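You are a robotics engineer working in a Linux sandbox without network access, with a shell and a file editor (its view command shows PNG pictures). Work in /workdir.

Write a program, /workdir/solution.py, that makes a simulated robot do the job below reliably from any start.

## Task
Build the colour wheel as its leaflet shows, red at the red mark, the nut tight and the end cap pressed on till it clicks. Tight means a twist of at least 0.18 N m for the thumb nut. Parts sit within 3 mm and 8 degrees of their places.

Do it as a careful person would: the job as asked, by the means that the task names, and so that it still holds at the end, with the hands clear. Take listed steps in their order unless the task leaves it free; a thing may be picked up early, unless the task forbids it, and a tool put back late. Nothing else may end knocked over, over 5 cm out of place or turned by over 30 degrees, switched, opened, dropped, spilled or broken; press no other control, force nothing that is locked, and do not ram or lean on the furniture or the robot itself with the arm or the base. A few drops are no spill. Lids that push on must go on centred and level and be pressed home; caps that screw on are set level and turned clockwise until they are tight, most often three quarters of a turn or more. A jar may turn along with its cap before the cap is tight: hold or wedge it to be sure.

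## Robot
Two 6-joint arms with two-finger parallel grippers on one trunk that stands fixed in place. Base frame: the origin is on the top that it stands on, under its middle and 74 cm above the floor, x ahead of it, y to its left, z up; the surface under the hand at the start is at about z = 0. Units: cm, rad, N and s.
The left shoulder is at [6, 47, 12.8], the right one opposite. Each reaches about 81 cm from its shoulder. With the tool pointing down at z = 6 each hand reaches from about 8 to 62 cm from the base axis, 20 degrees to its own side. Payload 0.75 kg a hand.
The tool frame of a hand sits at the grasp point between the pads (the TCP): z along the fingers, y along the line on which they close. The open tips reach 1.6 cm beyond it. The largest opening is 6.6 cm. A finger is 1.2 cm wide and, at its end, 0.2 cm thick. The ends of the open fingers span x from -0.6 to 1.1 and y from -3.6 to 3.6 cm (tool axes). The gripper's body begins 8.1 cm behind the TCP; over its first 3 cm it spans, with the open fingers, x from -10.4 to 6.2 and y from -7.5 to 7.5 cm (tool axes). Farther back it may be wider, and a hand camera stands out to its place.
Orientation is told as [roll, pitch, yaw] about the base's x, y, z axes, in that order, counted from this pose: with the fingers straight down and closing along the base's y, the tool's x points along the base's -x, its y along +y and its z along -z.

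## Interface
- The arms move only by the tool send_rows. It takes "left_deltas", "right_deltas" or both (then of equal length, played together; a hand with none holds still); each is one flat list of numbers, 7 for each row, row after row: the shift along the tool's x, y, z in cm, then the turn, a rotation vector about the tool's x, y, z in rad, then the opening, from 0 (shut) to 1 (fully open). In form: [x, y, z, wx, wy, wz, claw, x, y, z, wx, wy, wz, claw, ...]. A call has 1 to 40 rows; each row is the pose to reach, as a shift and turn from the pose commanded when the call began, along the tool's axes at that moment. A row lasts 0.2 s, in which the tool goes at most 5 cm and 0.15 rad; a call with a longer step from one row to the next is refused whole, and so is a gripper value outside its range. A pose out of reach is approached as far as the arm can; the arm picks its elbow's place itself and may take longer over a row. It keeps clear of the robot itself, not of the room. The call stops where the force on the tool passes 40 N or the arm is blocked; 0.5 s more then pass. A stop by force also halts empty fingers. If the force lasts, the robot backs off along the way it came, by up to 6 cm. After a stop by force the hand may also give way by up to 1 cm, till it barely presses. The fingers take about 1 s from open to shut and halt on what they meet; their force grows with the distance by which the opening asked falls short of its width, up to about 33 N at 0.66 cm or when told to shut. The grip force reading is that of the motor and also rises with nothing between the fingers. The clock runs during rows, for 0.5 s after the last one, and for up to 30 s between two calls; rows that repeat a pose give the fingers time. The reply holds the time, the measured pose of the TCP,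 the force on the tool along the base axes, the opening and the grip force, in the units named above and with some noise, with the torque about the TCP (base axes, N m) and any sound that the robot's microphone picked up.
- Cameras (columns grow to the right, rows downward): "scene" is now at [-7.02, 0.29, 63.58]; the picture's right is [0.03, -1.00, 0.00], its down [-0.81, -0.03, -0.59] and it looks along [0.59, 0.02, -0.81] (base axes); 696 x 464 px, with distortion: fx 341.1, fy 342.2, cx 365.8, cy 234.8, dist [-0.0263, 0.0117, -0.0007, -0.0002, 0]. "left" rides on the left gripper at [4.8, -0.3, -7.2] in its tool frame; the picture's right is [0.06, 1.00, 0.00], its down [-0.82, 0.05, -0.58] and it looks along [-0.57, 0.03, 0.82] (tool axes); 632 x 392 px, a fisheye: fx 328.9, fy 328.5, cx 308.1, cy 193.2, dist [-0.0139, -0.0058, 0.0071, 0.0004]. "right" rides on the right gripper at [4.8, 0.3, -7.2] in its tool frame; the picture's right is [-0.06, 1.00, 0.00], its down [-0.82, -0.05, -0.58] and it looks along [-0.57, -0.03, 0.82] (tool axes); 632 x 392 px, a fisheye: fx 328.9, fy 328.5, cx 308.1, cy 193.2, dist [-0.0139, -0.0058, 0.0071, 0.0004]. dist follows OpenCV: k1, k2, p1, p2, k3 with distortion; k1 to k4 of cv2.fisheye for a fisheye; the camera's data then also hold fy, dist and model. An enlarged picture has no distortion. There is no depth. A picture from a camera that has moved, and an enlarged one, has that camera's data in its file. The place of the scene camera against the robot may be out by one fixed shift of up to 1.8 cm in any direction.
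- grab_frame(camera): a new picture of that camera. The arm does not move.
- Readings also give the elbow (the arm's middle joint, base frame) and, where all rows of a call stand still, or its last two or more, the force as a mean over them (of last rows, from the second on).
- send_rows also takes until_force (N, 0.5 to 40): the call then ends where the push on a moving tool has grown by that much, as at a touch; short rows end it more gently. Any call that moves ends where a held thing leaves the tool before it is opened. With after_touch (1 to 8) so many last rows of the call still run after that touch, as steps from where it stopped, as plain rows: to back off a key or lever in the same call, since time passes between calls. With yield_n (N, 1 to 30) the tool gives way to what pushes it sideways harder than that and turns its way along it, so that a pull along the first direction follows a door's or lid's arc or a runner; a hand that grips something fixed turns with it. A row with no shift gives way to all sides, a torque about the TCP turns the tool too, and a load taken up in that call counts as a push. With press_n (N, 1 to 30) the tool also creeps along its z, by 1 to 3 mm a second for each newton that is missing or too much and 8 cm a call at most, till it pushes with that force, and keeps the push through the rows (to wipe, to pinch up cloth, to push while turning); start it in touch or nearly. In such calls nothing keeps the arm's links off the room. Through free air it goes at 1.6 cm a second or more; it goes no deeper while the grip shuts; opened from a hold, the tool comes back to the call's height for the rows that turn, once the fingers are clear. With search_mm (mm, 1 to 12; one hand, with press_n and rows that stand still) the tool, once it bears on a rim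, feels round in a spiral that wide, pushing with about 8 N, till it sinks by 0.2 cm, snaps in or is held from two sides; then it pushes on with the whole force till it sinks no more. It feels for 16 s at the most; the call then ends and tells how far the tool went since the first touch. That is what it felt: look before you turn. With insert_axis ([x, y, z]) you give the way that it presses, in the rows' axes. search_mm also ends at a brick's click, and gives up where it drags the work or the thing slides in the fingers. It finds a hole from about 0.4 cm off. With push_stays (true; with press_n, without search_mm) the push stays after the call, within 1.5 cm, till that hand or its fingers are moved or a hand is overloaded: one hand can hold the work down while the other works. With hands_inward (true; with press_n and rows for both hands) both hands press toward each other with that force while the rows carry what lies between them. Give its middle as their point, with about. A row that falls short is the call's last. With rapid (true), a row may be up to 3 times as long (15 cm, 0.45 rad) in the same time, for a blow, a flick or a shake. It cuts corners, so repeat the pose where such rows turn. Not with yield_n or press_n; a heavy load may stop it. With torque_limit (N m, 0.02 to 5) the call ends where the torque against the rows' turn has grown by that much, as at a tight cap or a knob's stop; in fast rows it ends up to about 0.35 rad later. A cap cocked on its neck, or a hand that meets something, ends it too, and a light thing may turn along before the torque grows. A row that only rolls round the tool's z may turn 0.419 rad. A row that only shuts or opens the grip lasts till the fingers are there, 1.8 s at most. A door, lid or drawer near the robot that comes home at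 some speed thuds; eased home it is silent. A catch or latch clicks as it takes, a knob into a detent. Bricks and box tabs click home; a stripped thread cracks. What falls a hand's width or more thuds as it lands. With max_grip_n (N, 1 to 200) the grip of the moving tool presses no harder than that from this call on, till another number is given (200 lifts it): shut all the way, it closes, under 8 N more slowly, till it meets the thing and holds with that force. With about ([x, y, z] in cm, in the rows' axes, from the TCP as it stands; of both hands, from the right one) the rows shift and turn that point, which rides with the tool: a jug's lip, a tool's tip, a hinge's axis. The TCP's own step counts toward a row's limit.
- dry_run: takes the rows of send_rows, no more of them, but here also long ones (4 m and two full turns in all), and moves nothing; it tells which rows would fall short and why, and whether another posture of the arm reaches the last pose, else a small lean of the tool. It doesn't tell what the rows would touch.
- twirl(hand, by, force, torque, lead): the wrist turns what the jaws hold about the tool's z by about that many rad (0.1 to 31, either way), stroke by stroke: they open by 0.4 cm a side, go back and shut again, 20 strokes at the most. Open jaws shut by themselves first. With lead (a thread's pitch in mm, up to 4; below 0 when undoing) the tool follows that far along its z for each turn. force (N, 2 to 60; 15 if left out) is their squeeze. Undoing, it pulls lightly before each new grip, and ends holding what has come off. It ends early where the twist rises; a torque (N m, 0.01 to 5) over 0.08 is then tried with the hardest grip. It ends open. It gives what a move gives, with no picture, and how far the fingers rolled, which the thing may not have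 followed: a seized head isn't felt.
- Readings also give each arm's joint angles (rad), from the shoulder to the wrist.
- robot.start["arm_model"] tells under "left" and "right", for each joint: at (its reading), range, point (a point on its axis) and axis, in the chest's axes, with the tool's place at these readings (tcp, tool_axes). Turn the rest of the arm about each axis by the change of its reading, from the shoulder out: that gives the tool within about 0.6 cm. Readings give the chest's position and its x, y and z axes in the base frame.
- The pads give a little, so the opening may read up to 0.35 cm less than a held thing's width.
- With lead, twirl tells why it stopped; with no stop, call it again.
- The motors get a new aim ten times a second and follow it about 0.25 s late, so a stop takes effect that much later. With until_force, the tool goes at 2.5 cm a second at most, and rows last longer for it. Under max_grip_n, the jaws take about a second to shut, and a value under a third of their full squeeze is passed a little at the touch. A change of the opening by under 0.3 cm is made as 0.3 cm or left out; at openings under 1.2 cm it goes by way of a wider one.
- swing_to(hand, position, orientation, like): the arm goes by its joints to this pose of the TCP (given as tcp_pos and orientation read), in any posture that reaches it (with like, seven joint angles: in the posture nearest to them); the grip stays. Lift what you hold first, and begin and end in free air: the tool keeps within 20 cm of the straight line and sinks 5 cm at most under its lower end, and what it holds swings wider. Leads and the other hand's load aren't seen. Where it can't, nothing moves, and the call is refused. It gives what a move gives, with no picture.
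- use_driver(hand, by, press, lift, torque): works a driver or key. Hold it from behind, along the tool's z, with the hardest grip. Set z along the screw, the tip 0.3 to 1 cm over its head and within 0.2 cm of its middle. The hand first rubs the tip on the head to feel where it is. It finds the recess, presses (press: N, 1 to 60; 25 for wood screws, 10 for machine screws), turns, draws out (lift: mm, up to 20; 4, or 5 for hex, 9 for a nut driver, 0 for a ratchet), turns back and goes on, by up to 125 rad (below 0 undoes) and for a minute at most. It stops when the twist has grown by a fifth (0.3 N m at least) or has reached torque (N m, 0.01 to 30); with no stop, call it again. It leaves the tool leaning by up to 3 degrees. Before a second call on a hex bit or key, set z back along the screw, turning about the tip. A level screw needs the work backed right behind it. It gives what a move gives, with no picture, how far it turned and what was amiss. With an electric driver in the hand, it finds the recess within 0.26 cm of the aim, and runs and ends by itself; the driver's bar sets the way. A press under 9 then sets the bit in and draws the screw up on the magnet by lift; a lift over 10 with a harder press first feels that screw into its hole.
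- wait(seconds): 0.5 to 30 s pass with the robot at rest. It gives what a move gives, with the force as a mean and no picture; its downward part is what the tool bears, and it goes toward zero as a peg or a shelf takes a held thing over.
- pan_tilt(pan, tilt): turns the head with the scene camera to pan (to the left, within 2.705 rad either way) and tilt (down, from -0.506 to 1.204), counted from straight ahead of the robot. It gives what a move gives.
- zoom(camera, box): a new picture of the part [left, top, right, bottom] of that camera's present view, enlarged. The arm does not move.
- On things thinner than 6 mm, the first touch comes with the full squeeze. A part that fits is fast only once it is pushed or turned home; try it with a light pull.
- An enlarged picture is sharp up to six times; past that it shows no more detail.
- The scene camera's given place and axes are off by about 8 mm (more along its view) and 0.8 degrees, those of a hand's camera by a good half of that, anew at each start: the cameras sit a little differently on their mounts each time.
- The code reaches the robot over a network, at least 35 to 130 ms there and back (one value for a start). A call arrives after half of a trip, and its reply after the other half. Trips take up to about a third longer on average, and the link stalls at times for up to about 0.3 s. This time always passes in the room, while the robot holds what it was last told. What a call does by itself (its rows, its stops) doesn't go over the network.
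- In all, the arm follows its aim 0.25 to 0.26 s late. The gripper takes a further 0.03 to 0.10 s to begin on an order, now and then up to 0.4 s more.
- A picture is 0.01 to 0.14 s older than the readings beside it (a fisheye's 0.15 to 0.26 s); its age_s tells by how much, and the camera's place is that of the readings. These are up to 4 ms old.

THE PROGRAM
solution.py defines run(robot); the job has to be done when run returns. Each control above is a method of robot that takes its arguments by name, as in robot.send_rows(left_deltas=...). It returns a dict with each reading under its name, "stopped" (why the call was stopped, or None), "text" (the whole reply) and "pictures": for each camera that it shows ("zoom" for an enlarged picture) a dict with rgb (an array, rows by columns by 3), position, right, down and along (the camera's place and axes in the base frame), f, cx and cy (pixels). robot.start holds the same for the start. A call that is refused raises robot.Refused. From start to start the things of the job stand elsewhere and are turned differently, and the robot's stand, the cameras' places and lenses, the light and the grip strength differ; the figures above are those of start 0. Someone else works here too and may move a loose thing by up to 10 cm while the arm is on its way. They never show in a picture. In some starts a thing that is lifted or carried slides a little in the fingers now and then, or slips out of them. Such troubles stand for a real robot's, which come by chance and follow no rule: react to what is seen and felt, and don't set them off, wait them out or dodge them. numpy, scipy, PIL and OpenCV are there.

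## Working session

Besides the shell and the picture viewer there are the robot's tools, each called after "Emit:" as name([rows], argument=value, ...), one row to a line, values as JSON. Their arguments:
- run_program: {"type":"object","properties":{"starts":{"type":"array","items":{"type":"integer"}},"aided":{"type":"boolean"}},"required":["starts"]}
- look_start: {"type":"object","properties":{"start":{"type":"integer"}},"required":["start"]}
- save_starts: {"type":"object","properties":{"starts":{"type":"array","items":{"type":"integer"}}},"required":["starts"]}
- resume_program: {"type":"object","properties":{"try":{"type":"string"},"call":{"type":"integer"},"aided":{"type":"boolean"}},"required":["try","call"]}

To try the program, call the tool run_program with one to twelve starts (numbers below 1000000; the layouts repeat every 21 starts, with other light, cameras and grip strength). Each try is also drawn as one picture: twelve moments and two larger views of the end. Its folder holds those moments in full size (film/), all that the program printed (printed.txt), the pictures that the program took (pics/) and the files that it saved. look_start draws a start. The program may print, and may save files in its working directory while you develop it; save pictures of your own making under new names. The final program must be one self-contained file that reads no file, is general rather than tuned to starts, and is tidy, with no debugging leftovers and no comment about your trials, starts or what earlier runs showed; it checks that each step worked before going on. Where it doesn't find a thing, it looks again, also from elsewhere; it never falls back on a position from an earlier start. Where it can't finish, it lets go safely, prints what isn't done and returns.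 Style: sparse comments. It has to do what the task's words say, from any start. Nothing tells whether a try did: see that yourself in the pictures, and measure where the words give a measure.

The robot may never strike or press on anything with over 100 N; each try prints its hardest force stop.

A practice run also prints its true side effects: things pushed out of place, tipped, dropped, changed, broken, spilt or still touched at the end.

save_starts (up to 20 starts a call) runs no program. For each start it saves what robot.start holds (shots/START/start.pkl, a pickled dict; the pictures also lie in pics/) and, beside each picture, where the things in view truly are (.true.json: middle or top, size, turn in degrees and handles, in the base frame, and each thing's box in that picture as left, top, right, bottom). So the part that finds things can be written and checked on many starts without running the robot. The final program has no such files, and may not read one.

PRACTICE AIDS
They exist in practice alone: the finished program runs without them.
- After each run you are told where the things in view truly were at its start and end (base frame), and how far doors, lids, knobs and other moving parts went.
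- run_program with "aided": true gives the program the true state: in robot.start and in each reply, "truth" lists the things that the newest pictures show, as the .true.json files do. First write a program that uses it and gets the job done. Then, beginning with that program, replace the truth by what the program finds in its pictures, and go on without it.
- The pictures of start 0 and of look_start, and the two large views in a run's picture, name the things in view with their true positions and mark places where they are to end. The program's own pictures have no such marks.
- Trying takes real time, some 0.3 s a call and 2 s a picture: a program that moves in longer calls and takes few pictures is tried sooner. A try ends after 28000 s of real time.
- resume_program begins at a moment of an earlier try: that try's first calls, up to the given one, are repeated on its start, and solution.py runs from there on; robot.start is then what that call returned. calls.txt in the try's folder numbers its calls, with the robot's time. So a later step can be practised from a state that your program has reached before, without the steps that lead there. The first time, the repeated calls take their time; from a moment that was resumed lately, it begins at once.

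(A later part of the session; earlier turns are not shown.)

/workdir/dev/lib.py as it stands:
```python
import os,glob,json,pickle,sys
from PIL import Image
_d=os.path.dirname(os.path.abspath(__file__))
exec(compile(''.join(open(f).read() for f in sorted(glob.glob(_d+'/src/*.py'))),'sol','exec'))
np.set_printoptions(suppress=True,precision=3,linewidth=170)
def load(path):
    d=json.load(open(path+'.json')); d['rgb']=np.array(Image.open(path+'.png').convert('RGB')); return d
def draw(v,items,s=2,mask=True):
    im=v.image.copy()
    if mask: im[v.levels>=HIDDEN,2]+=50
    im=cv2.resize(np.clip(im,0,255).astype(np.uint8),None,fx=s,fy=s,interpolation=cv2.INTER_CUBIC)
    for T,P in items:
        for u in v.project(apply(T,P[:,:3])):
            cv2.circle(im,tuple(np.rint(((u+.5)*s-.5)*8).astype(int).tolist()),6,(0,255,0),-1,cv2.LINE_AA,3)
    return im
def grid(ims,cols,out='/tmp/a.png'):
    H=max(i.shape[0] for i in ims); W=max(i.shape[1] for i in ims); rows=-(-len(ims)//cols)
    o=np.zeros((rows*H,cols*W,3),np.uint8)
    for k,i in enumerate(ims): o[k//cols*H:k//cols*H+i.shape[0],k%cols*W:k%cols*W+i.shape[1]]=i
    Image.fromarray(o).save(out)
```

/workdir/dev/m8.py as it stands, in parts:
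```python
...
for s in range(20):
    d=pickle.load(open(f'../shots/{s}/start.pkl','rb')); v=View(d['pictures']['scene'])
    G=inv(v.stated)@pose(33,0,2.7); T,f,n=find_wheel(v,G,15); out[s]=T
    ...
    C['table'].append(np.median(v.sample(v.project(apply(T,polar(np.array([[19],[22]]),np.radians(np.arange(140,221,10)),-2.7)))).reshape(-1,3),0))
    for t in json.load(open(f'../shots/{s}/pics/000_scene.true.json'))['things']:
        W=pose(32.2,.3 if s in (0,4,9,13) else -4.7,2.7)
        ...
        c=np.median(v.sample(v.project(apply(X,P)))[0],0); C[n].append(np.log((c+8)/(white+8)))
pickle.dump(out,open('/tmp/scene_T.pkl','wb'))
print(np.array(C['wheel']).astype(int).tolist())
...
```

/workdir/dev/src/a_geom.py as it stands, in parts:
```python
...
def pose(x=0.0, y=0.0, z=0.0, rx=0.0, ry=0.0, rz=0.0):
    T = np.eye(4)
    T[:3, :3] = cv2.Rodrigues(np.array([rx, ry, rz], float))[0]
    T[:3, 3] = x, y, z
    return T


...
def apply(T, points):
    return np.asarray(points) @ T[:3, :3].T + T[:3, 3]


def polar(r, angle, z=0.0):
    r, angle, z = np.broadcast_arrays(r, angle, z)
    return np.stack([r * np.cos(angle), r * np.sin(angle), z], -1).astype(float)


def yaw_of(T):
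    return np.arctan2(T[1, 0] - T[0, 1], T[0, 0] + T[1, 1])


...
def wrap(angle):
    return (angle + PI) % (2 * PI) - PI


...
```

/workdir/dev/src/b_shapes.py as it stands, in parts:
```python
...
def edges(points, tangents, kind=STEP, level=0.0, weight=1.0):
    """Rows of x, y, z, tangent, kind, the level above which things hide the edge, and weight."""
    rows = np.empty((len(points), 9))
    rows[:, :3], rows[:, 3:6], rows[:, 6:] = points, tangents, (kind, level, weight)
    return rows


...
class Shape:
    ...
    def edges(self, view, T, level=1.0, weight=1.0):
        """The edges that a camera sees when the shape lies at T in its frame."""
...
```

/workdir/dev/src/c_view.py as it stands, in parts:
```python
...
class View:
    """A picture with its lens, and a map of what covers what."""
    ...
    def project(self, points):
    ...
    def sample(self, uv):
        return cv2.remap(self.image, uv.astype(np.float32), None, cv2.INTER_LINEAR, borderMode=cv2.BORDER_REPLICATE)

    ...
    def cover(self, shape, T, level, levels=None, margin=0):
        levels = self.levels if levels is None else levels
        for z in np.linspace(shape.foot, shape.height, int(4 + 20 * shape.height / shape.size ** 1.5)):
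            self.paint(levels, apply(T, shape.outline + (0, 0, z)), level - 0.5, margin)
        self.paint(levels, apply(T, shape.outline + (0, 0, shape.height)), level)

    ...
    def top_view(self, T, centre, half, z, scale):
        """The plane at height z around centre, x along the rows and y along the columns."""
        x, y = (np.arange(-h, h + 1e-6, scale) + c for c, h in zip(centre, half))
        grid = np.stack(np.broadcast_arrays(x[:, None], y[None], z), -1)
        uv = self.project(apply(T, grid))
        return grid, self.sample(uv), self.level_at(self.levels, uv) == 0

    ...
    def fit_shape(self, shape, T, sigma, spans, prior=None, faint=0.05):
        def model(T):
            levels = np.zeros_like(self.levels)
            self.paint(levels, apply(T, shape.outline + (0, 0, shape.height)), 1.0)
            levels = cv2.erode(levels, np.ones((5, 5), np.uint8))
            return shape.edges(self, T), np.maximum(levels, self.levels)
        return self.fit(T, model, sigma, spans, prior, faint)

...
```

```bash
cd /workdir/dev; cat >> src/d_find.py <<'EOF'
def tones(rgb, white):
    """Log lightness, redness and blueness against the wheel's bare face."""
    c = np.log((rgb + 8) / (white + 8))
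    return np.stack([c.mean(-1), c[..., 0] - c[..., 1], c[..., 2] - c[..., 1]], -1)


def likeness(tone, colour, shadow):
    """1 where a tone fits a part's colour, which a shadow may darken by the given amount."""
    light = tone[..., 0] - colour[0]
    light = np.where(light < 0, np.minimum(light + shadow, 0), light)
    hue = np.array(colour[1:])
    strength = np.clip(tone[..., 1:] @ hue / (hue @ hue), 0.7, 1.2)
    off = norm(tone[..., 1:] - strength[..., None] * hue, axis=-1)
    return np.exp(-0.5 * (light / (0.22 + 0.3 * norm(hue))) ** 2 - 0.5 * (off / (0.09 + 0.08 * norm(hue))) ** 2)


def stencils(shape, yaw, scale):
    """Filters that score a shape's face against its surroundings, and its holes."""
    half = int((shape.size + 0.9) / scale)
    face, holes = np.zeros((2, 2 * half + 1, 2 * half + 1), np.uint8)

    def cells(points):
        return np.rint((apply(pose(rz=yaw), points)[:, 1::-1] / scale + half) * 8).astype(np.int32)

    cv2.fillPoly(face, [cells(shape.outline)], 1, shift=3)
    for hole in shape.holes:
        cv2.circle(holes, cells(hole[None])[0].tolist(), int(6.4 * shape.bore / scale), 1, -1, shift=3)
    around = cv2.distanceTransform(1 - face, cv2.DIST_L2, 3) * scale
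    band = (around > 0.1) & (around < 0.8)
    face = cv2.erode(face, np.ones((3, 3), np.uint8)) > cv2.dilate(holes, np.ones((3, 3), np.uint8))
    return (face / face.sum() - 0.6 * band / band.sum()).astype(np.float32), holes / np.float32(max(holes.sum(), 1))


def candidates(view, T, part, white, centre, half, foot, scale, shadow):
    """Likely flat poses of a part in a top view, the best first."""
    shape = part.shape
    grid, top, seen = view.top_view(T, centre, np.add(half, shape.size), foot + shape.height, scale)
    tone = tones(top, white).astype(np.float32)
    like = (likeness(cv2.GaussianBlur(tone, (0, 0), 0.7), part.colour, shadow) * seen).astype(np.float32)
    plug = cv2.getStructuringElement(cv2.MORPH_ELLIPSE, (int(1.3 / scale) | 1,) * 2)
    dark = np.clip(cv2.morphologyEx(tone[..., 0].copy(), cv2.MORPH_BLACKHAT, plug) / 0.7, 0, 1)
    dark *= cv2.morphologyEx(like, cv2.MORPH_CLOSE, plug)
    yaws = np.arange(0, max(shape.spin, 0.01), 0.7 / shape.size)
    best, best_yaw = np.full(like.shape, -1.0), np.zeros(like.shape)
    for yaw in yaws:
        face, holes = stencils(shape, yaw, scale)
        score = cv2.filter2D(like, -1, face) + 0.5 * cv2.filter2D(dark, -1, holes)
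        best_yaw[score > best] = yaw
        best = np.maximum(best, score)
    best[(abs(grid[..., :2] - centre) > half).any(-1)] = -1
    found = []
    while len(found) < 3 and best.max() > max(0.25, 0.7 * found[0][0] if found else 0):
        i = np.unravel_index(best.argmax(), best.shape)
        found.append((best[i], pose(*grid[i][:2], foot, rz=best_yaw[i])))
        best[norm(grid - grid[i], axis=-1) < 2] = -1
    return found


EOF
cat > src/bb_parts.py <<'EOF'
class Part:
    def __init__(self, name, shape, colour, seat):
        self.name, self.shape, self.colour, self.seat = name, shape, colour, seat
        self.lies = None


def leaflet():
    """The parts in the order of the leaflet, with their colours (see tones) and their seats."""
    colours = dict(red=(-0.69, 0.86, 0.04), orange=(-0.74, 0.53, -0.87), yellow=(-0.2, 0.1, -0.85),
                   green=(-0.52, -0.46, -0.54), teal=(-0.67, -0.96, 0.07), blue=(-0.47, -0.31, 0.58),
                   purple=(-0.72, 0.39, 0.8), pink=(-0.03, 0.52, 0.37))
    shades = dict(white=(0.22, -0.03, 0.07), grey=(-0.49, -0.04, 0.07), black=(-1.05, -0.01, 0.08),
                  brown=(-0.86, 0.31, -0.21))
    parts = []
    for shape, names in ((COLOUR_BLOCK, colours), (SHADE_BLOCK, shades)):
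        for k, (name, colour) in enumerate(names.items()):
            seat = pose(rz=-2 * PI * k / len(names)) @ pose(shape.radius, rz=-PI / 2)
            parts.append(Part(name + " block", shape, colour, seat))
    z = 0.0
    for name, shape, colour in (("hub", HUB, (-0.06, 0.11, -0.19)), ("pointer", POINTER, (-1.08, -0.02, 0.06)),
                                ("collar", COLLAR, (-0.3, 0.0, 0.03)), ("thumb nut", NUT, (-0.82, 0.21, -0.9))):
        parts.append(Part(name, shape, colour, pose(z=z)))
        z += shape.height
    return parts + [Part("end cap", CAP, (-1.2, -0.01, 0.06), pose(z=POST_TOP + 0.2 - CAP.height))]


EOF
mv src/bb_parts.py src/b_zparts.py
cat > m9.py <<'EOF'
from lib import *
import time
Ts=pickle.load(open('/tmp/scene_T.pkl','rb')); ims=[]
for s in map(int,sys.argv[1:]):
    d=pickle.load(open(f'../shots/{s}/start.pkl','rb')); v=View(d['pictures']['scene']); T=Ts[s]
    white=np.median(v.sample(v.project(apply(T,polar(np.array([[6.3],[8.5],[10]]),np.arange(60)*PI/30)))).reshape(-1,3),0)
    W=pose(32.2,.3 if s in (0,4,9,13) else -4.7,2.7)
    tr={}
    for t in json.load(open(f'../shots/{s}/pics/000_scene.true.json'))['things']: tr[t['name'].split()[0] if 'block' in t['name'] else t['name'].split()[-1]]=t
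    tr['cap']=dict(centre=apply(W,[17.5,23,0]),yaw=0,tilt=0)
    it=[]; t0=time.time(); msg=''
    for p in leaflet():
        res=[]
        for sc,X in candidates(v,T,p,white,(-6,3),(28,48),BOARD,0.2,0.15):
            F,sh,n=v.fit_shape(p.shape,T@X,(.5,.5,.3,.03,.03,.1),(4,3,2)); res.append((sc+sh,sc,sh,F))
        key=p.name.split()[0] if 'block' in p.name else p.name.split()[-1]
        if not res: msg+=f' [{key} NONE]'; continue
        res.sort(key=lambda r:-r[0]); _,sc,sh,F=res[0]; X=W@inv(T)@F; v.cover(p.shape,F,HIDDEN,margin=1); it.append((F,p.shape.edges(v,F)))
        if key in tr:
            e=norm(X[:2,3]-tr[key]['centre'][:2]); dy=np.degrees(wrap((yaw_of(X)-np.radians(tr[key]['yaw']))*(2*PI/p.shape.spin if p.shape.spin else 0)))
            if e>1.3 or abs(dy)>15 or sc+sh<1.2: msg+=f" [{key} e{e:.1f} dy{dy:.0f} T{tr[key]['tilt']} sc{sc:.2f} sh{sh:.2f}]"
    print(s,round(time.time()-t0,1),msg); ims.append(draw(v,it,1,False))
grid(ims[:6],2,f'/tmp/s{sys.argv[1]}.png')
EOF
export OMP_NUM_THREADS=1 OPENBLAS_NUM_THREADS=1; (python3 m9.py 0 1 2 3 4 5 6 7 8 9 > /tmp/o1 &  python3 m9.py 10 11 12 13 14 15 16 17 18 19 >/tmp/o2; wait); cat /tmp/o1 /tmp/o2
```

```text
0 46.7  [cap e72.3 dy0 T0 sc0.59 sh0.52]
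1 43.6  [grey e0.2 dy-177 T0 sc1.16 sh0.82] [cap e46.0 dy0 T0 sc0.70 sh0.71]
2 45.9  [cap e68.1 dy0 T0 sc0.71 sh0.86]
3 41.9  [pink e1.6 dy-116 T0 sc0.85 sh0.52] [white e0.1 dy-179 T0 sc1.20 sh0.71] [collar e23.1 dy0 T0 sc0.67 sh0.75] [cap e23.9 dy0 T0 sc0.88 sh0.61]
4 42.0  [cap e15.5 dy0 T0 sc0.74 sh0.82]
5 42.4  [cap e69.6 dy0 T0 sc0.62 sh0.75]
6 43.3  [green e3.8 dy-116 T0 sc0.35 sh0.40] [purple e0.4 dy180 T11 sc1.18 sh0.56] [white e0.1 dy180 T0 sc1.11 sh0.74] [cap e61.1 dy0 T0 sc0.64 sh0.55]
7 44.4  [grey e0.3 dy177 T0 sc0.92 sh0.65] [hub e12.0 dy0 T0 sc0.77 sh0.65] [pointer e14.8 dy175 T0 sc0.86 sh0.50] [cap e28.4 dy0 T0 sc0.74 sh0.70]
8 43.3  [yellow e0.2 dy-177 T10 sc1.20 sh0.58] [teal e0.2 dy179 T0 sc1.26 sh0.63] [white e0.1 dy-179 T0 sc1.03 sh0.84] [cap e83.3 dy0 T0 sc0.58 sh0.44]
9 42.4  [cap e44.0 dy0 T0 sc0.63 sh0.53]
10 47.5  [cap e68.3 dy0 T0 sc0.57 sh0.57]
11 45.3  [hub e14.0 dy0 T0 sc0.79 sh0.61] [pointer e67.6 dy121 T0 sc0.75 sh0.62] [cap e28.2 dy0 T0 sc0.72 sh0.71]
12 44.5  [black e0.5 dy179 T22 sc0.85 sh0.60] [brown e0.2 dy-179 T0 sc1.15 sh0.87] [cap e45.7 dy0 T0 sc0.59 sh0.45]
13 42.8  [grey e0.1 dy178 T0 sc0.95 sh0.79] [black e0.1 dy178 T0 sc1.23 sh0.72] [cap e44.3 dy0 T0 sc0.64 sh0.77]
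14 42.4  [grey e0.2 dy-179 T0 sc1.13 sh0.68] [cap e84.1 dy0 T0 sc0.63 sh0.66]
15 42.9  [black e0.1 dy-177 T0 sc1.14 sh0.57] [cap e23.7 dy0 T0 sc0.70 sh0.86]
16 43.4  [white e0.2 dy-179 T0 sc1.09 sh0.76] [cap e83.1 dy0 T0 sc0.65 sh0.38]
17 46.5  [purple e0.1 dy-179 T0 sc1.22 sh0.63] [black e0.3 dy161 T0 sc0.76 sh0.63] [cap e10.0 dy0 T0 sc0.73 sh0.70]
18 44.7  [cap e20.3 dy0 T0 sc0.73 sh0.57]
19 42.4  [teal e0.1 dy180 T0 sc1.13 sh0.67] [grey e0.2 dy179 T0 sc1.00 sh0.82] [black e0.1 dy175 T0 sc1.10 sh0.84] [pointer e61.8 dy86 T0 sc0.77 sh0.58] [cap e56.9 dy0 T0 sc0.69 sh0.87]
```

```bash
cd /workdir; ls; ls dev dev/src runs; wc -l dev/src/*
```

```text
dev
pics
runs
shots
solution.py
start0
dev:
base0.py
c1.py
c2.py
e1.py
e2.py
e3.py
e4.py
g0.py
k0.py
k1.py
k2.py
lib.py
m1.py
m2.py
m3.py
m4.py
m5.py
m6.py
m7.py
m8.py
m9.py
meas.txt
mont.py
src

dev/src:
a_geom.py
b_shapes.py
b_zparts.py
c_view.py
d_find.py

runs:
001_start0
003_start0
004_start1
004_start2
004_start3
005_start1
005_start5
006_start0
   84 dev/src/a_geom.py
  105 dev/src/b_shapes.py
   26 dev/src/b_zparts.py
  158 dev/src/c_view.py
   80 dev/src/d_find.py
  453 total
```

```bash
cd /workdir/dev; cat src/a_geom.py src/b_shapes.py src/b_zparts.py
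```

```text
"""Builds the colour wheel. Lengths are in cm, angles in rad.

The working frame is the wheel's: origin at the foot of the post, x toward the red mark, z up.
"""
import itertools

import cv2
import numpy as np
from numpy.linalg import inv, norm
from scipy.ndimage import gaussian_filter1d, maximum_filter1d
from scipy.optimize import least_squares
from scipy.spatial.transform import Rotation

PI = np.pi
BOARD, TABLE = -1.8, -2.7
RIM, POST_TOP, POST_RADIUS, PEG_TOP = 10.72, 8.3, 0.4, 1.0
TIP = 1.6
FULL_OPEN = 6.6
DOWN = np.diag([-1.0, 1.0, -1.0, 1.0])


class Trouble(Exception):
    """A step did not work out."""


# ---------------------------------------------------------------- geometry

def pose(x=0.0, y=0.0, z=0.0, rx=0.0, ry=0.0, rz=0.0):
    T = np.eye(4)
    T[:3, :3] = cv2.Rodrigues(np.array([rx, ry, rz], float))[0]
    T[:3, 3] = x, y, z
    return T


def unpose(T):
    return np.r_[T[:3, 3], Rotation.from_matrix(T[:3, :3]).as_rotvec()]


def frame(axes, origin):
    T = np.eye(4)
    T[:3, :3] = Rotation.from_matrix(np.array(axes, float).T).as_matrix()
    T[:3, 3] = origin
    return T


def apply(T, points):
    return np.asarray(points) @ T[:3, :3].T + T[:3, 3]


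def polar(r, angle, z=0.0):
    r, angle, z = np.broadcast_arrays(r, angle, z)
    return np.stack([r * np.cos(angle), r * np.sin(angle), z], -1).astype(float)


def yaw_of(T):
    return np.arctan2(T[1, 0] - T[0, 1], T[0, 0] + T[1, 1])


def tilt_of(T):
    return np.arccos(np.clip(T[2, 2], -1, 1))


def wrap(angle):
    return (angle + PI) % (2 * PI) - PI


def raised(T, height):
    return pose(z=height) @ T


def at_height(T, z):
    return raised(T, z - T[2, 3])


def line(a, b, spacing):
    count = max(2, round(norm(np.subtract(b, a)) / spacing))
    return np.linspace(a, b, count + 1)[:-1]


def arc(radius, start, end, spacing):
    count = max(12, round(abs(end - start) * radius / spacing))
    return polar(radius, np.linspace(start, end, count + 1)[:-1])


# ---------------------------------------------------------------- shapes

STEP, LINE, DOUBLE_LINE = 0, 1, 2


def edges(points, tangents, kind=STEP, level=0.0, weight=1.0):
    """Rows of x, y, z, tangent, kind, the level above which things hide the edge, and weight."""
    rows = np.empty((len(points), 9))
    rows[:, :3], rows[:, 3:6], rows[:, 6:] = points, tangents, (kind, level, weight)
    return rows


def ring(radius, count, centre=(0, 0, 0), **more):
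    angle = np.arange(count) * 2 * PI / count
    return edges(polar(radius, angle) + centre, polar(1, angle + PI / 2), **more)


def moved(T, rows):
    return np.c_[apply(T, rows[:, :3]), rows[:, 3:6] @ T[:3, :3].T, rows[:, 6:]]


class Shape:
    """An outline with round holes, extruded from z = foot to z = height and gripped across y."""

    def __init__(self, outline, height, width, holes=(), bore=0.0, foot=0.0, spin=0.0):
        self.outline, self.height, self.width, self.foot = outline, height, width, foot
        self.holes = np.array([(x, y, height) for x, y in holes]).reshape(-1, 3)
        self.bore, self.spin = bore, spin
        self.size = norm(outline, axis=1).max()

    def edges(self, view, T, level=1.0, weight=1.0):
        """The edges that a camera sees when the shape lies at T in its frame."""
        eye = inv(T)[:3, 3]
        chord = np.roll(self.outline, -1, 0) - self.outline
        along = chord / norm(chord, axis=1, keepdims=True)
        middle = self.outline + chord / 2
        facing = ((eye - middle) * np.cross(along, (0, 0, 1))).sum(1) > 0
        top, foot = middle + (0, 0, self.height), middle + (0, 0, self.foot)
        uv, normal = view.normals(T, top, along)
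        apart = abs(((view.project(apply(T, foot)) - uv) * normal).sum(1)) > 5
        rows = [edges(top, along, STEP, level, weight)[~facing | apart],
                edges(foot, along, STEP, level - 0.5, weight)[facing]]
        convex = np.cross(np.roll(along, 1, 0), along)[:, 2] > 0
        for corner in self.outline[convex & (facing != np.roll(facing, 1))]:
            side = line((0, 0, self.foot), (0, 0, self.height), 0.25)[1:]
            rows.append(edges(corner + side, (0, 0, 1), STEP, level, weight))
        rows += [ring(self.bore, 16, hole, level=level, weight=weight) for hole in self.holes]
        return np.vstack(rows)


def sector(inner, outer, half, height, hole, gap):
    """A block of a ring; its y axis points away from the wheel's middle."""
    a, b = half - gap / outer, half - gap / inner
    outline = np.vstack([arc(outer, -a, a, 0.25), line(polar(outer, a), polar(inner, b), 0.25),
                         arc(inner, b, -b, 0.25), line(polar(inner, -b), polar(outer, -a), 0.25)])
    radius = (inner + outer) / 2
    shape = Shape(apply(pose(y=-radius, rz=PI / 2), outline), height, outer - inner,
                  [(side * hole[1], hole[0] - radius) for side in (-1, 1)], 0.34, spin=2 * PI)
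    shape.radius = radius
    return shape


def disc(radius, height, bore=0.0, foot=0.0):
    outline = polar(radius, np.arange(48) * 2 * PI / 48)
    return Shape(outline, height, 2 * radius, [(0, 0)] if bore else [], bore, foot)


def needle(half, shoulder, width, height, bore):
    corners = [(half, 0, 0), (shoulder, width / 2, 0), (-shoulder, width / 2, 0)]
    corners = np.vstack([corners, np.negative(corners)])
    outline = np.vstack([line(a, b, 0.3) for a, b in zip(corners, np.roll(corners, -1, 0))])
    return Shape(outline, height, width, [(0, 0)], bore, spin=PI)


COLOUR_BLOCK = sector(5.5, 9.39, PI / 8, 1.5, (7.265, 1.6), 0.07)
SHADE_BLOCK = sector(2.23, 5.29, PI / 4, 2.7, (3.48, 1.4), 0.07)
HUB = disc(1.75, 3.8, 0.45)
POINTER = needle(7.8, 5.8, 1.8, 0.8, 0.45)
COLLAR = disc(1.1, 0.8, 0.45)
NUT = disc(1.5, 1.4, 0.425, foot=0.5)
CAP = disc(0.75, 1.2)
POST = disc(POST_RADIUS, POST_TOP - 0.1)


def wheel_print():
    rows = [ring(2.19, 24, kind=LINE), ring(5.32, 60, kind=DOUBLE_LINE), ring(9.3, 100, kind=LINE), ring(RIM, 100)]
    for count, inner, outer in ((8, 5.7, 9.1), (4, 2.5, 5.1)):
        for angle in (np.arange(count) + 0.5) * 2 * PI / count:
            rows.append(edges(line(polar(inner, angle), polar(outer, angle), 0.3), polar(1, angle), LINE))
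    for angle in (-MARK, MARK):
        rows.append(edges(line(polar(9.6, angle), polar(10.6, angle), 0.15), polar(1, angle)))
    return np.vstack(rows)


def finger_hull(side, width):
    section = [(0.6, -0.02, 0.22, TIP), (2.45, 0.15, 2.3, -3.7), (2.9, 0.2, 2.6, -5.6)]
    rings = [[(sx * x, side * (width / 2 + y), z) for sx in (-1, 1) for y in (near, far)]
             for x, near, far, z in section]
    return np.vstack([np.linspace(a, b, 12) for a, b in zip(rings, rings[1:])])


MARK = np.radians(21.0)
PRINT = wheel_print()


class Part:
    def __init__(self, name, shape, colour, seat):
        self.name, self.shape, self.colour, self.seat = name, shape, colour, seat
        self.lies = None


def leaflet():
    """The parts in the order of the leaflet, with their colours (see tones) and their seats."""
    colours = dict(red=(-0.69, 0.86, 0.04), orange=(-0.74, 0.53, -0.87), yellow=(-0.2, 0.1, -0.85),
                   green=(-0.52, -0.46, -0.54), teal=(-0.67, -0.96, 0.07), blue=(-0.47, -0.31, 0.58),
                   purple=(-0.72, 0.39, 0.8), pink=(-0.03, 0.52, 0.37))
    shades = dict(white=(0.22, -0.03, 0.07), grey=(-0.49, -0.04, 0.07), black=(-1.05, -0.01, 0.08),
                  brown=(-0.86, 0.31, -0.21))
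    parts = []
    for shape, names in ((COLOUR_BLOCK, colours), (SHADE_BLOCK, shades)):
        for k, (name, colour) in enumerate(names.items()):
            seat = pose(rz=-2 * PI * k / len(names)) @ pose(shape.radius, rz=-PI / 2)
            parts.append(Part(name + " block", shape, colour, seat))
    z = 0.0
    for name, shape, colour in (("hub", HUB, (-0.06, 0.11, -0.19)), ("pointer", POINTER, (-1.08, -0.02, 0.06)),
                                ("collar", COLLAR, (-0.3, 0.0, 0.03)), ("thumb nut", NUT, (-0.82, 0.21, -0.9))):
        parts.append(Part(name, shape, colour, pose(z=z)))
        z += shape.height
    return parts + [Part("end cap", CAP, (-1.2, -0.01, 0.06), pose(z=POST_TOP + 0.2 - CAP.height))]
```

```bash
cd /workdir/dev; cat src/c_view.py src/d_find.py
```

```text
# ---------------------------------------------------------------- pictures

HIDDEN = 250.0


class View:
    """A picture with its lens, and a map of what covers what."""

    def __init__(self, picture):
        self.image = picture["rgb"].astype(np.float32)
        self.size = np.array(self.image.shape[1::-1])
        self.f = np.array([picture["f"], picture.get("fy", picture["f"])])
        self.centre = np.array([picture["cx"], picture["cy"]])
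        self.model, self.k = picture.get("model"), picture.get("dist")
        self.stated = frame([picture["right"], picture["down"], picture["along"]], picture["position"])
        self.levels = np.zeros(self.image.shape[:2], np.float32)

    def project(self, points):
        xy, z, k = points[..., :2], points[..., 2:], self.k
        if self.model == "fisheye":
            r = norm(xy, axis=-1, keepdims=True) + 1e-9
            t = np.minimum(np.arctan2(r, z), 1.5)
            xy = xy / r * t * np.polyval([k[3], k[2], k[1], k[0], 1], t * t)
        else:
            xy = np.clip(xy / np.maximum(z, 0.1), -20, 20)
            if self.model:
                r2 = np.minimum((xy * xy).sum(-1, keepdims=True), 3)
                p = np.array([k[3], k[2]])
                xy = xy * (np.polyval([k[4], k[1], k[0], 1], r2) + 2 * (xy @ p)[..., None]) + r2 * p
        return xy * self.f + self.centre

    def normals(self, T, points, tangents):
        uv = self.project(apply(T, points))
        along = self.project(apply(T, points + 0.01 * tangents)) - uv
        return uv, along[:, ::-1] * (1, -1) / (norm(along, axis=1, keepdims=True) + 1e-12)

    def sample(self, uv):
        return cv2.remap(self.image, uv.astype(np.float32), None, cv2.INTER_LINEAR, borderMode=cv2.BORDER_REPLICATE)

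    @staticmethod
    def level_at(levels, uv):
        return cv2.remap(levels, uv.astype(np.float32), None, cv2.INTER_NEAREST, borderValue=HIDDEN)

    def paint(self, levels, points, level, margin=0):
        corners = np.rint(self.project(points) * 8).astype(np.int32)
        cv2.fillPoly(levels, [corners], level, shift=3)
        if margin:
            cv2.polylines(levels, [corners], True, level, 2 * margin, shift=3)

    def cover(self, shape, T, level, levels=None, margin=0):
        levels = self.levels if levels is None else levels
        for z in np.linspace(shape.foot, shape.height, int(4 + 20 * shape.height / shape.size ** 1.5)):
            self.paint(levels, apply(T, shape.outline + (0, 0, z)), level - 0.5, margin)
        self.paint(levels, apply(T, shape.outline + (0, 0, shape.height)), level)

    def cover_fingers(self, tool, width):
        for side in (-1, 1):
            hull = self.project(apply(tool, finger_hull(side, width)))
            for a, b in zip(hull, hull[1:]):
                corners = cv2.convexHull(np.rint(np.vstack([a, b])).astype(np.int32))
                cv2.fillPoly(self.levels, [corners], HIDDEN)
                cv2.polylines(self.levels, [corners], True, HIDDEN, int(self.f[0] / 70))

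    def top_view(self, T, centre, half, z, scale):
        """The plane at height z around centre, x along the rows and y along the columns."""
        x, y = (np.arange(-h, h + 1e-6, scale) + c for c, h in zip(centre, half))
        grid = np.stack(np.broadcast_arrays(x[:, None], y[None], z), -1)
        uv = self.project(apply(T, grid))
        return grid, self.sample(uv), self.level_at(self.levels, uv) == 0

    def responses(self, T, rows, span, levels):
        """How much each edge shows at each half pixel across it."""
        uv, normal = self.normals(T, rows[:, :3], rows[:, 3:6])
        across = uv[:, None] + np.arange(-span - 4, span + 4.1, 0.5)[:, None] * normal[:, None]
        along = normal[:, None, ::-1] * (1, -1)
        strip = sum(self.sample(across + k * along) for k in (-1, 0, 1))
        strip /= strip.mean((1, 2), keepdims=True) + 60

        def at(k):
            return strip[:, 8 + k:strip.shape[1] - 8 + k]

        def dip(half, inner):
            floor = sum(at(k) for k in range(-inner, inner + 1)) / (2 * inner + 1)
            return 2 * (np.minimum(at(half), at(-half)) - floor).min(-1)

        kind = rows[:, 6:7]
        response = np.where(kind == STEP, norm(at(2) - at(-2), axis=-1), np.where(kind == LINE, dip(6, 1), dip(8, 4)))
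        hidden = self.level_at(levels, across) > rows[:, 7:8]
        hidden = maximum_filter1d(hidden, 7, axis=1)[:, 8:-8]
        return uv, normal, np.where(hidden, 0, np.maximum(response, 0)), ~hidden[:, 2 * span]

    def jacobian(self, T, rows, uv, normal):
        shifted = [self.project(apply(T @ pose(*e), rows[:, :3])) for e in np.eye(6) * 1e-4]
        return ((np.array(shifted) - uv) * normal).sum(-1).T / 1e-4

    def fit(self, T, model, sigma, spans, prior=None, faint=0.05):
        """Refines the pose T of a model in the camera's frame; sigma tells how sure the prior is.

        Wide spans are searched at random, narrow ones by least squares. Returns the pose,
        the share of the visible edges that were found, and their number.
        """
        prior = T if prior is None else prior
        sure = np.diag(1 / np.square(sigma))
        random = np.random.default_rng(0)
        for span in spans:
            rows, levels = model(T)
            uv, normal, response, visible = self.responses(T, rows, span, levels)
            if visible.sum() < 10:
                return T, 0.0, 0
            J = self.jacobian(T, rows, uv, normal)
            away = unpose(inv(prior) @ T)
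            step = np.zeros(6)
            if span > 6:
                score = np.clip(response / (4 * faint), 0, 1) * rows[:, 8:9]
                spread = np.linalg.cholesky(inv(J[visible].T @ J[visible] * 9 / span ** 2 / visible.sum() + sure))
                for scale in (0.7, 0.45, 0.3, 0.18, 0.1):
                    blur = max(1.0, span * scale * 0.3)
                    soft = gaussian_filter1d(maximum_filter1d(score, int(2 * blur) | 1, axis=1), blur, axis=1)
                    tries = step + random.normal(size=(600, 6)) @ spread.T * scale
                    column = np.clip(np.rint((tries @ J.T + span) * 2).astype(int), 0, 4 * span)
                    total = soft[np.arange(len(J)), column].sum(1) - 0.5 * (np.square(tries + away) @ sure).sum(1)
                    step = tries[np.argsort(-total)[:6]].mean(0)
            else:
                offsets = np.arange(-span, span + 0.1, 0.5)
                peaks = np.where(response[:, 1:-1] >= np.maximum(response[:, 2:], response[:, :-2]), response[:, 1:-1], 0)
                j = 1 + np.argmax(peaks * np.exp(-0.5 * (offsets[1:-1] / span) ** 2), 1)
                i = np.arange(len(J))
                a, b, c = response[i, j - 1], response[i, j], response[i, j + 1]
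                found = offsets[j] + np.clip(0.25 * (a - c) / np.minimum(a - 2 * b + c, -1e-6), -0.3, 0.3)
                strength = np.clip((peaks[i, j - 1] - faint) / (2 * faint), 0, 1) * visible * (np.minimum(a, c) > 0)
                for _ in range(6):
                    w = rows[:, 8] * strength / (1 + ((found - J @ step) * 5 / span) ** 2)
                    step = np.linalg.solve(J.T @ (J * w[:, None]) + sure, J.T @ (w * found) - sure @ away)
            T = T @ pose(*step)
        good = ((strength > 0) & (abs(found - J @ step) < 1.0)).sum()
        return T, good / visible.sum(), good

    def fit_shape(self, shape, T, sigma, spans, prior=None, faint=0.05):
        def model(T):
            levels = np.zeros_like(self.levels)
            self.paint(levels, apply(T, shape.outline + (0, 0, shape.height)), 1.0)
            levels = cv2.erode(levels, np.ones((5, 5), np.uint8))
            return shape.edges(self, T), np.maximum(levels, self.levels)
        return self.fit(T, model, sigma, spans, prior, faint)

    def fit_wheel(self, T, placed, sigma, spans, prior=None):
        def model(T):
            levels, rows = np.zeros_like(self.levels), [PRINT]
            for shape, seat in sorted(placed, key=lambda item: item[0].height + item[1][2, 3]):
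                level = 10 * (shape.height + seat[2, 3])
                self.cover(shape, T @ seat, level, levels)
                if len(shape.holes) == 2:
                    rows.append(moved(seat, shape.edges(self, T @ seat, level, 0.3)[::2]))
            self.cover(POST, T, 10 * POST_TOP, levels)
            return np.vstack(rows), np.maximum(levels, self.levels)
        return self.fit(T, model, sigma, spans, prior)


# ---------------------------------------------------------------- finding things

def find_wheel(view, guess, reach):
    """The pose of the bare wheel in the camera's frame, sought within reach of a guess."""
    scale = 0.25
    grid, top, seen = view.top_view(guess, (0, 0), (reach + 14, reach + 14), 0, scale)
    pale = np.log(top[..., 2] + 10)
    pale[~seen] = pale[seen].mean()
    r = np.hypot(*np.mgrid[-52:53, -52:53]) * scale
    template = np.where(r < RIM, 1.0, np.where(r < 13, -2.0, 0.0)).astype(np.float32)
    score = cv2.matchTemplate(pale, template - template.mean(), cv2.TM_CCOEFF_NORMED)
    i, j = np.unravel_index(score.argmax(), score.shape)
    centred = guess @ pose(*grid[i + 52, j + 52])
    angles = np.arange(180) * PI / 90
    rim = view.sample(view.project(apply(centred, polar(np.linspace(9.2, 11, 7)[:, None], angles))))
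    red = np.clip(np.log((rim[..., 0] + 5) / (rim[..., 1] + 5)) - 0.55, 0, 0.4).sum(0)
    turn = np.angle((red * np.exp(1j * angles)).sum())
    fits = [view.fit_wheel(centred @ pose(rz=a), [], (1, 1, 1, 0.05, 0.05, 0.08), (30, 15, 8, 4, 3, 2))
            for a in (turn, wrap(8 * turn) / -8 + turn)]
    return max(fits, key=lambda fit: fit[2])


def tones(rgb, white):
    """Log lightness, redness and blueness against the wheel's bare face."""
    c = np.log((rgb + 8) / (white + 8))
    return np.stack([c.mean(-1), c[..., 0] - c[..., 1], c[..., 2] - c[..., 1]], -1)


def likeness(tone, colour, shadow):
    """1 where a tone fits a part's colour, which a shadow may darken by the given amount."""
    light = tone[..., 0] - colour[0]
    light = np.where(light < 0, np.minimum(light + shadow, 0), light)
    hue = np.array(colour[1:])
    strength = np.clip(tone[..., 1:] @ hue / (hue @ hue), 0.7, 1.2)
    off = norm(tone[..., 1:] - strength[..., None] * hue, axis=-1)
    return np.exp(-0.5 * (light / (0.22 + 0.3 * norm(hue))) ** 2 - 0.5 * (off / (0.09 + 0.08 * norm(hue))) ** 2)


def stencils(shape, yaw, scale):
    """Filters that score a shape's face against its surroundings, and its holes."""
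    half = int((shape.size + 0.9) / scale)
    face, holes = np.zeros((2, 2 * half + 1, 2 * half + 1), np.uint8)

    def cells(points):
        return np.rint((apply(pose(rz=yaw), points)[:, 1::-1] / scale + half) * 8).astype(np.int32)

    cv2.fillPoly(face, [cells(shape.outline)], 1, shift=3)
    for hole in shape.holes:
        cv2.circle(holes, cells(hole[None])[0].tolist(), int(6.4 * shape.bore / scale), 1, -1, shift=3)
    around = cv2.distanceTransform(1 - face, cv2.DIST_L2, 3) * scale
    band = (around > 0.1) & (around < 0.8)
    face = cv2.erode(face, np.ones((3, 3), np.uint8)) > cv2.dilate(holes, np.ones((3, 3), np.uint8))
    return (face / face.sum() - 0.6 * band / band.sum()).astype(np.float32), holes / np.float32(max(holes.sum(), 1))


def candidates(view, T, part, white, centre, half, foot, scale, shadow):
    """Likely flat poses of a part in a top view, the best first."""
    shape = part.shape
    grid, top, seen = view.top_view(T, centre, np.add(half, shape.size), foot + shape.height, scale)
    tone = tones(top, white).astype(np.float32)
    like = (likeness(cv2.GaussianBlur(tone, (0, 0), 0.7), part.colour, shadow) * seen).astype(np.float32)
    plug = cv2.getStructuringElement(cv2.MORPH_ELLIPSE, (int(1.3 / scale) | 1,) * 2)
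    dark = np.clip(cv2.morphologyEx(tone[..., 0].copy(), cv2.MORPH_BLACKHAT, plug) / 0.7, 0, 1)
    dark *= cv2.morphologyEx(like, cv2.MORPH_CLOSE, plug)
    yaws = np.arange(0, max(shape.spin, 0.01), 0.7 / shape.size)
    best, best_yaw = np.full(like.shape, -1.0), np.zeros(like.shape)
    for yaw in yaws:
        face, holes = stencils(shape, yaw, scale)
        score = cv2.filter2D(like, -1, face) + 0.5 * cv2.filter2D(dark, -1, holes)
        best_yaw[score > best] = yaw
        best = np.maximum(best, score)
    best[(abs(grid[..., :2] - centre) > half).any(-1)] = -1
    found = []
    while len(found) < 3 and best.max() > max(0.25, 0.7 * found[0][0] if found else 0):
        i = np.unravel_index(best.argmax(), best.shape)
        found.append((best[i], pose(*grid[i][:2], foot, rz=best_yaw[i])))
        best[norm(grid - grid[i], axis=-1) < 2] = -1
    return found
```

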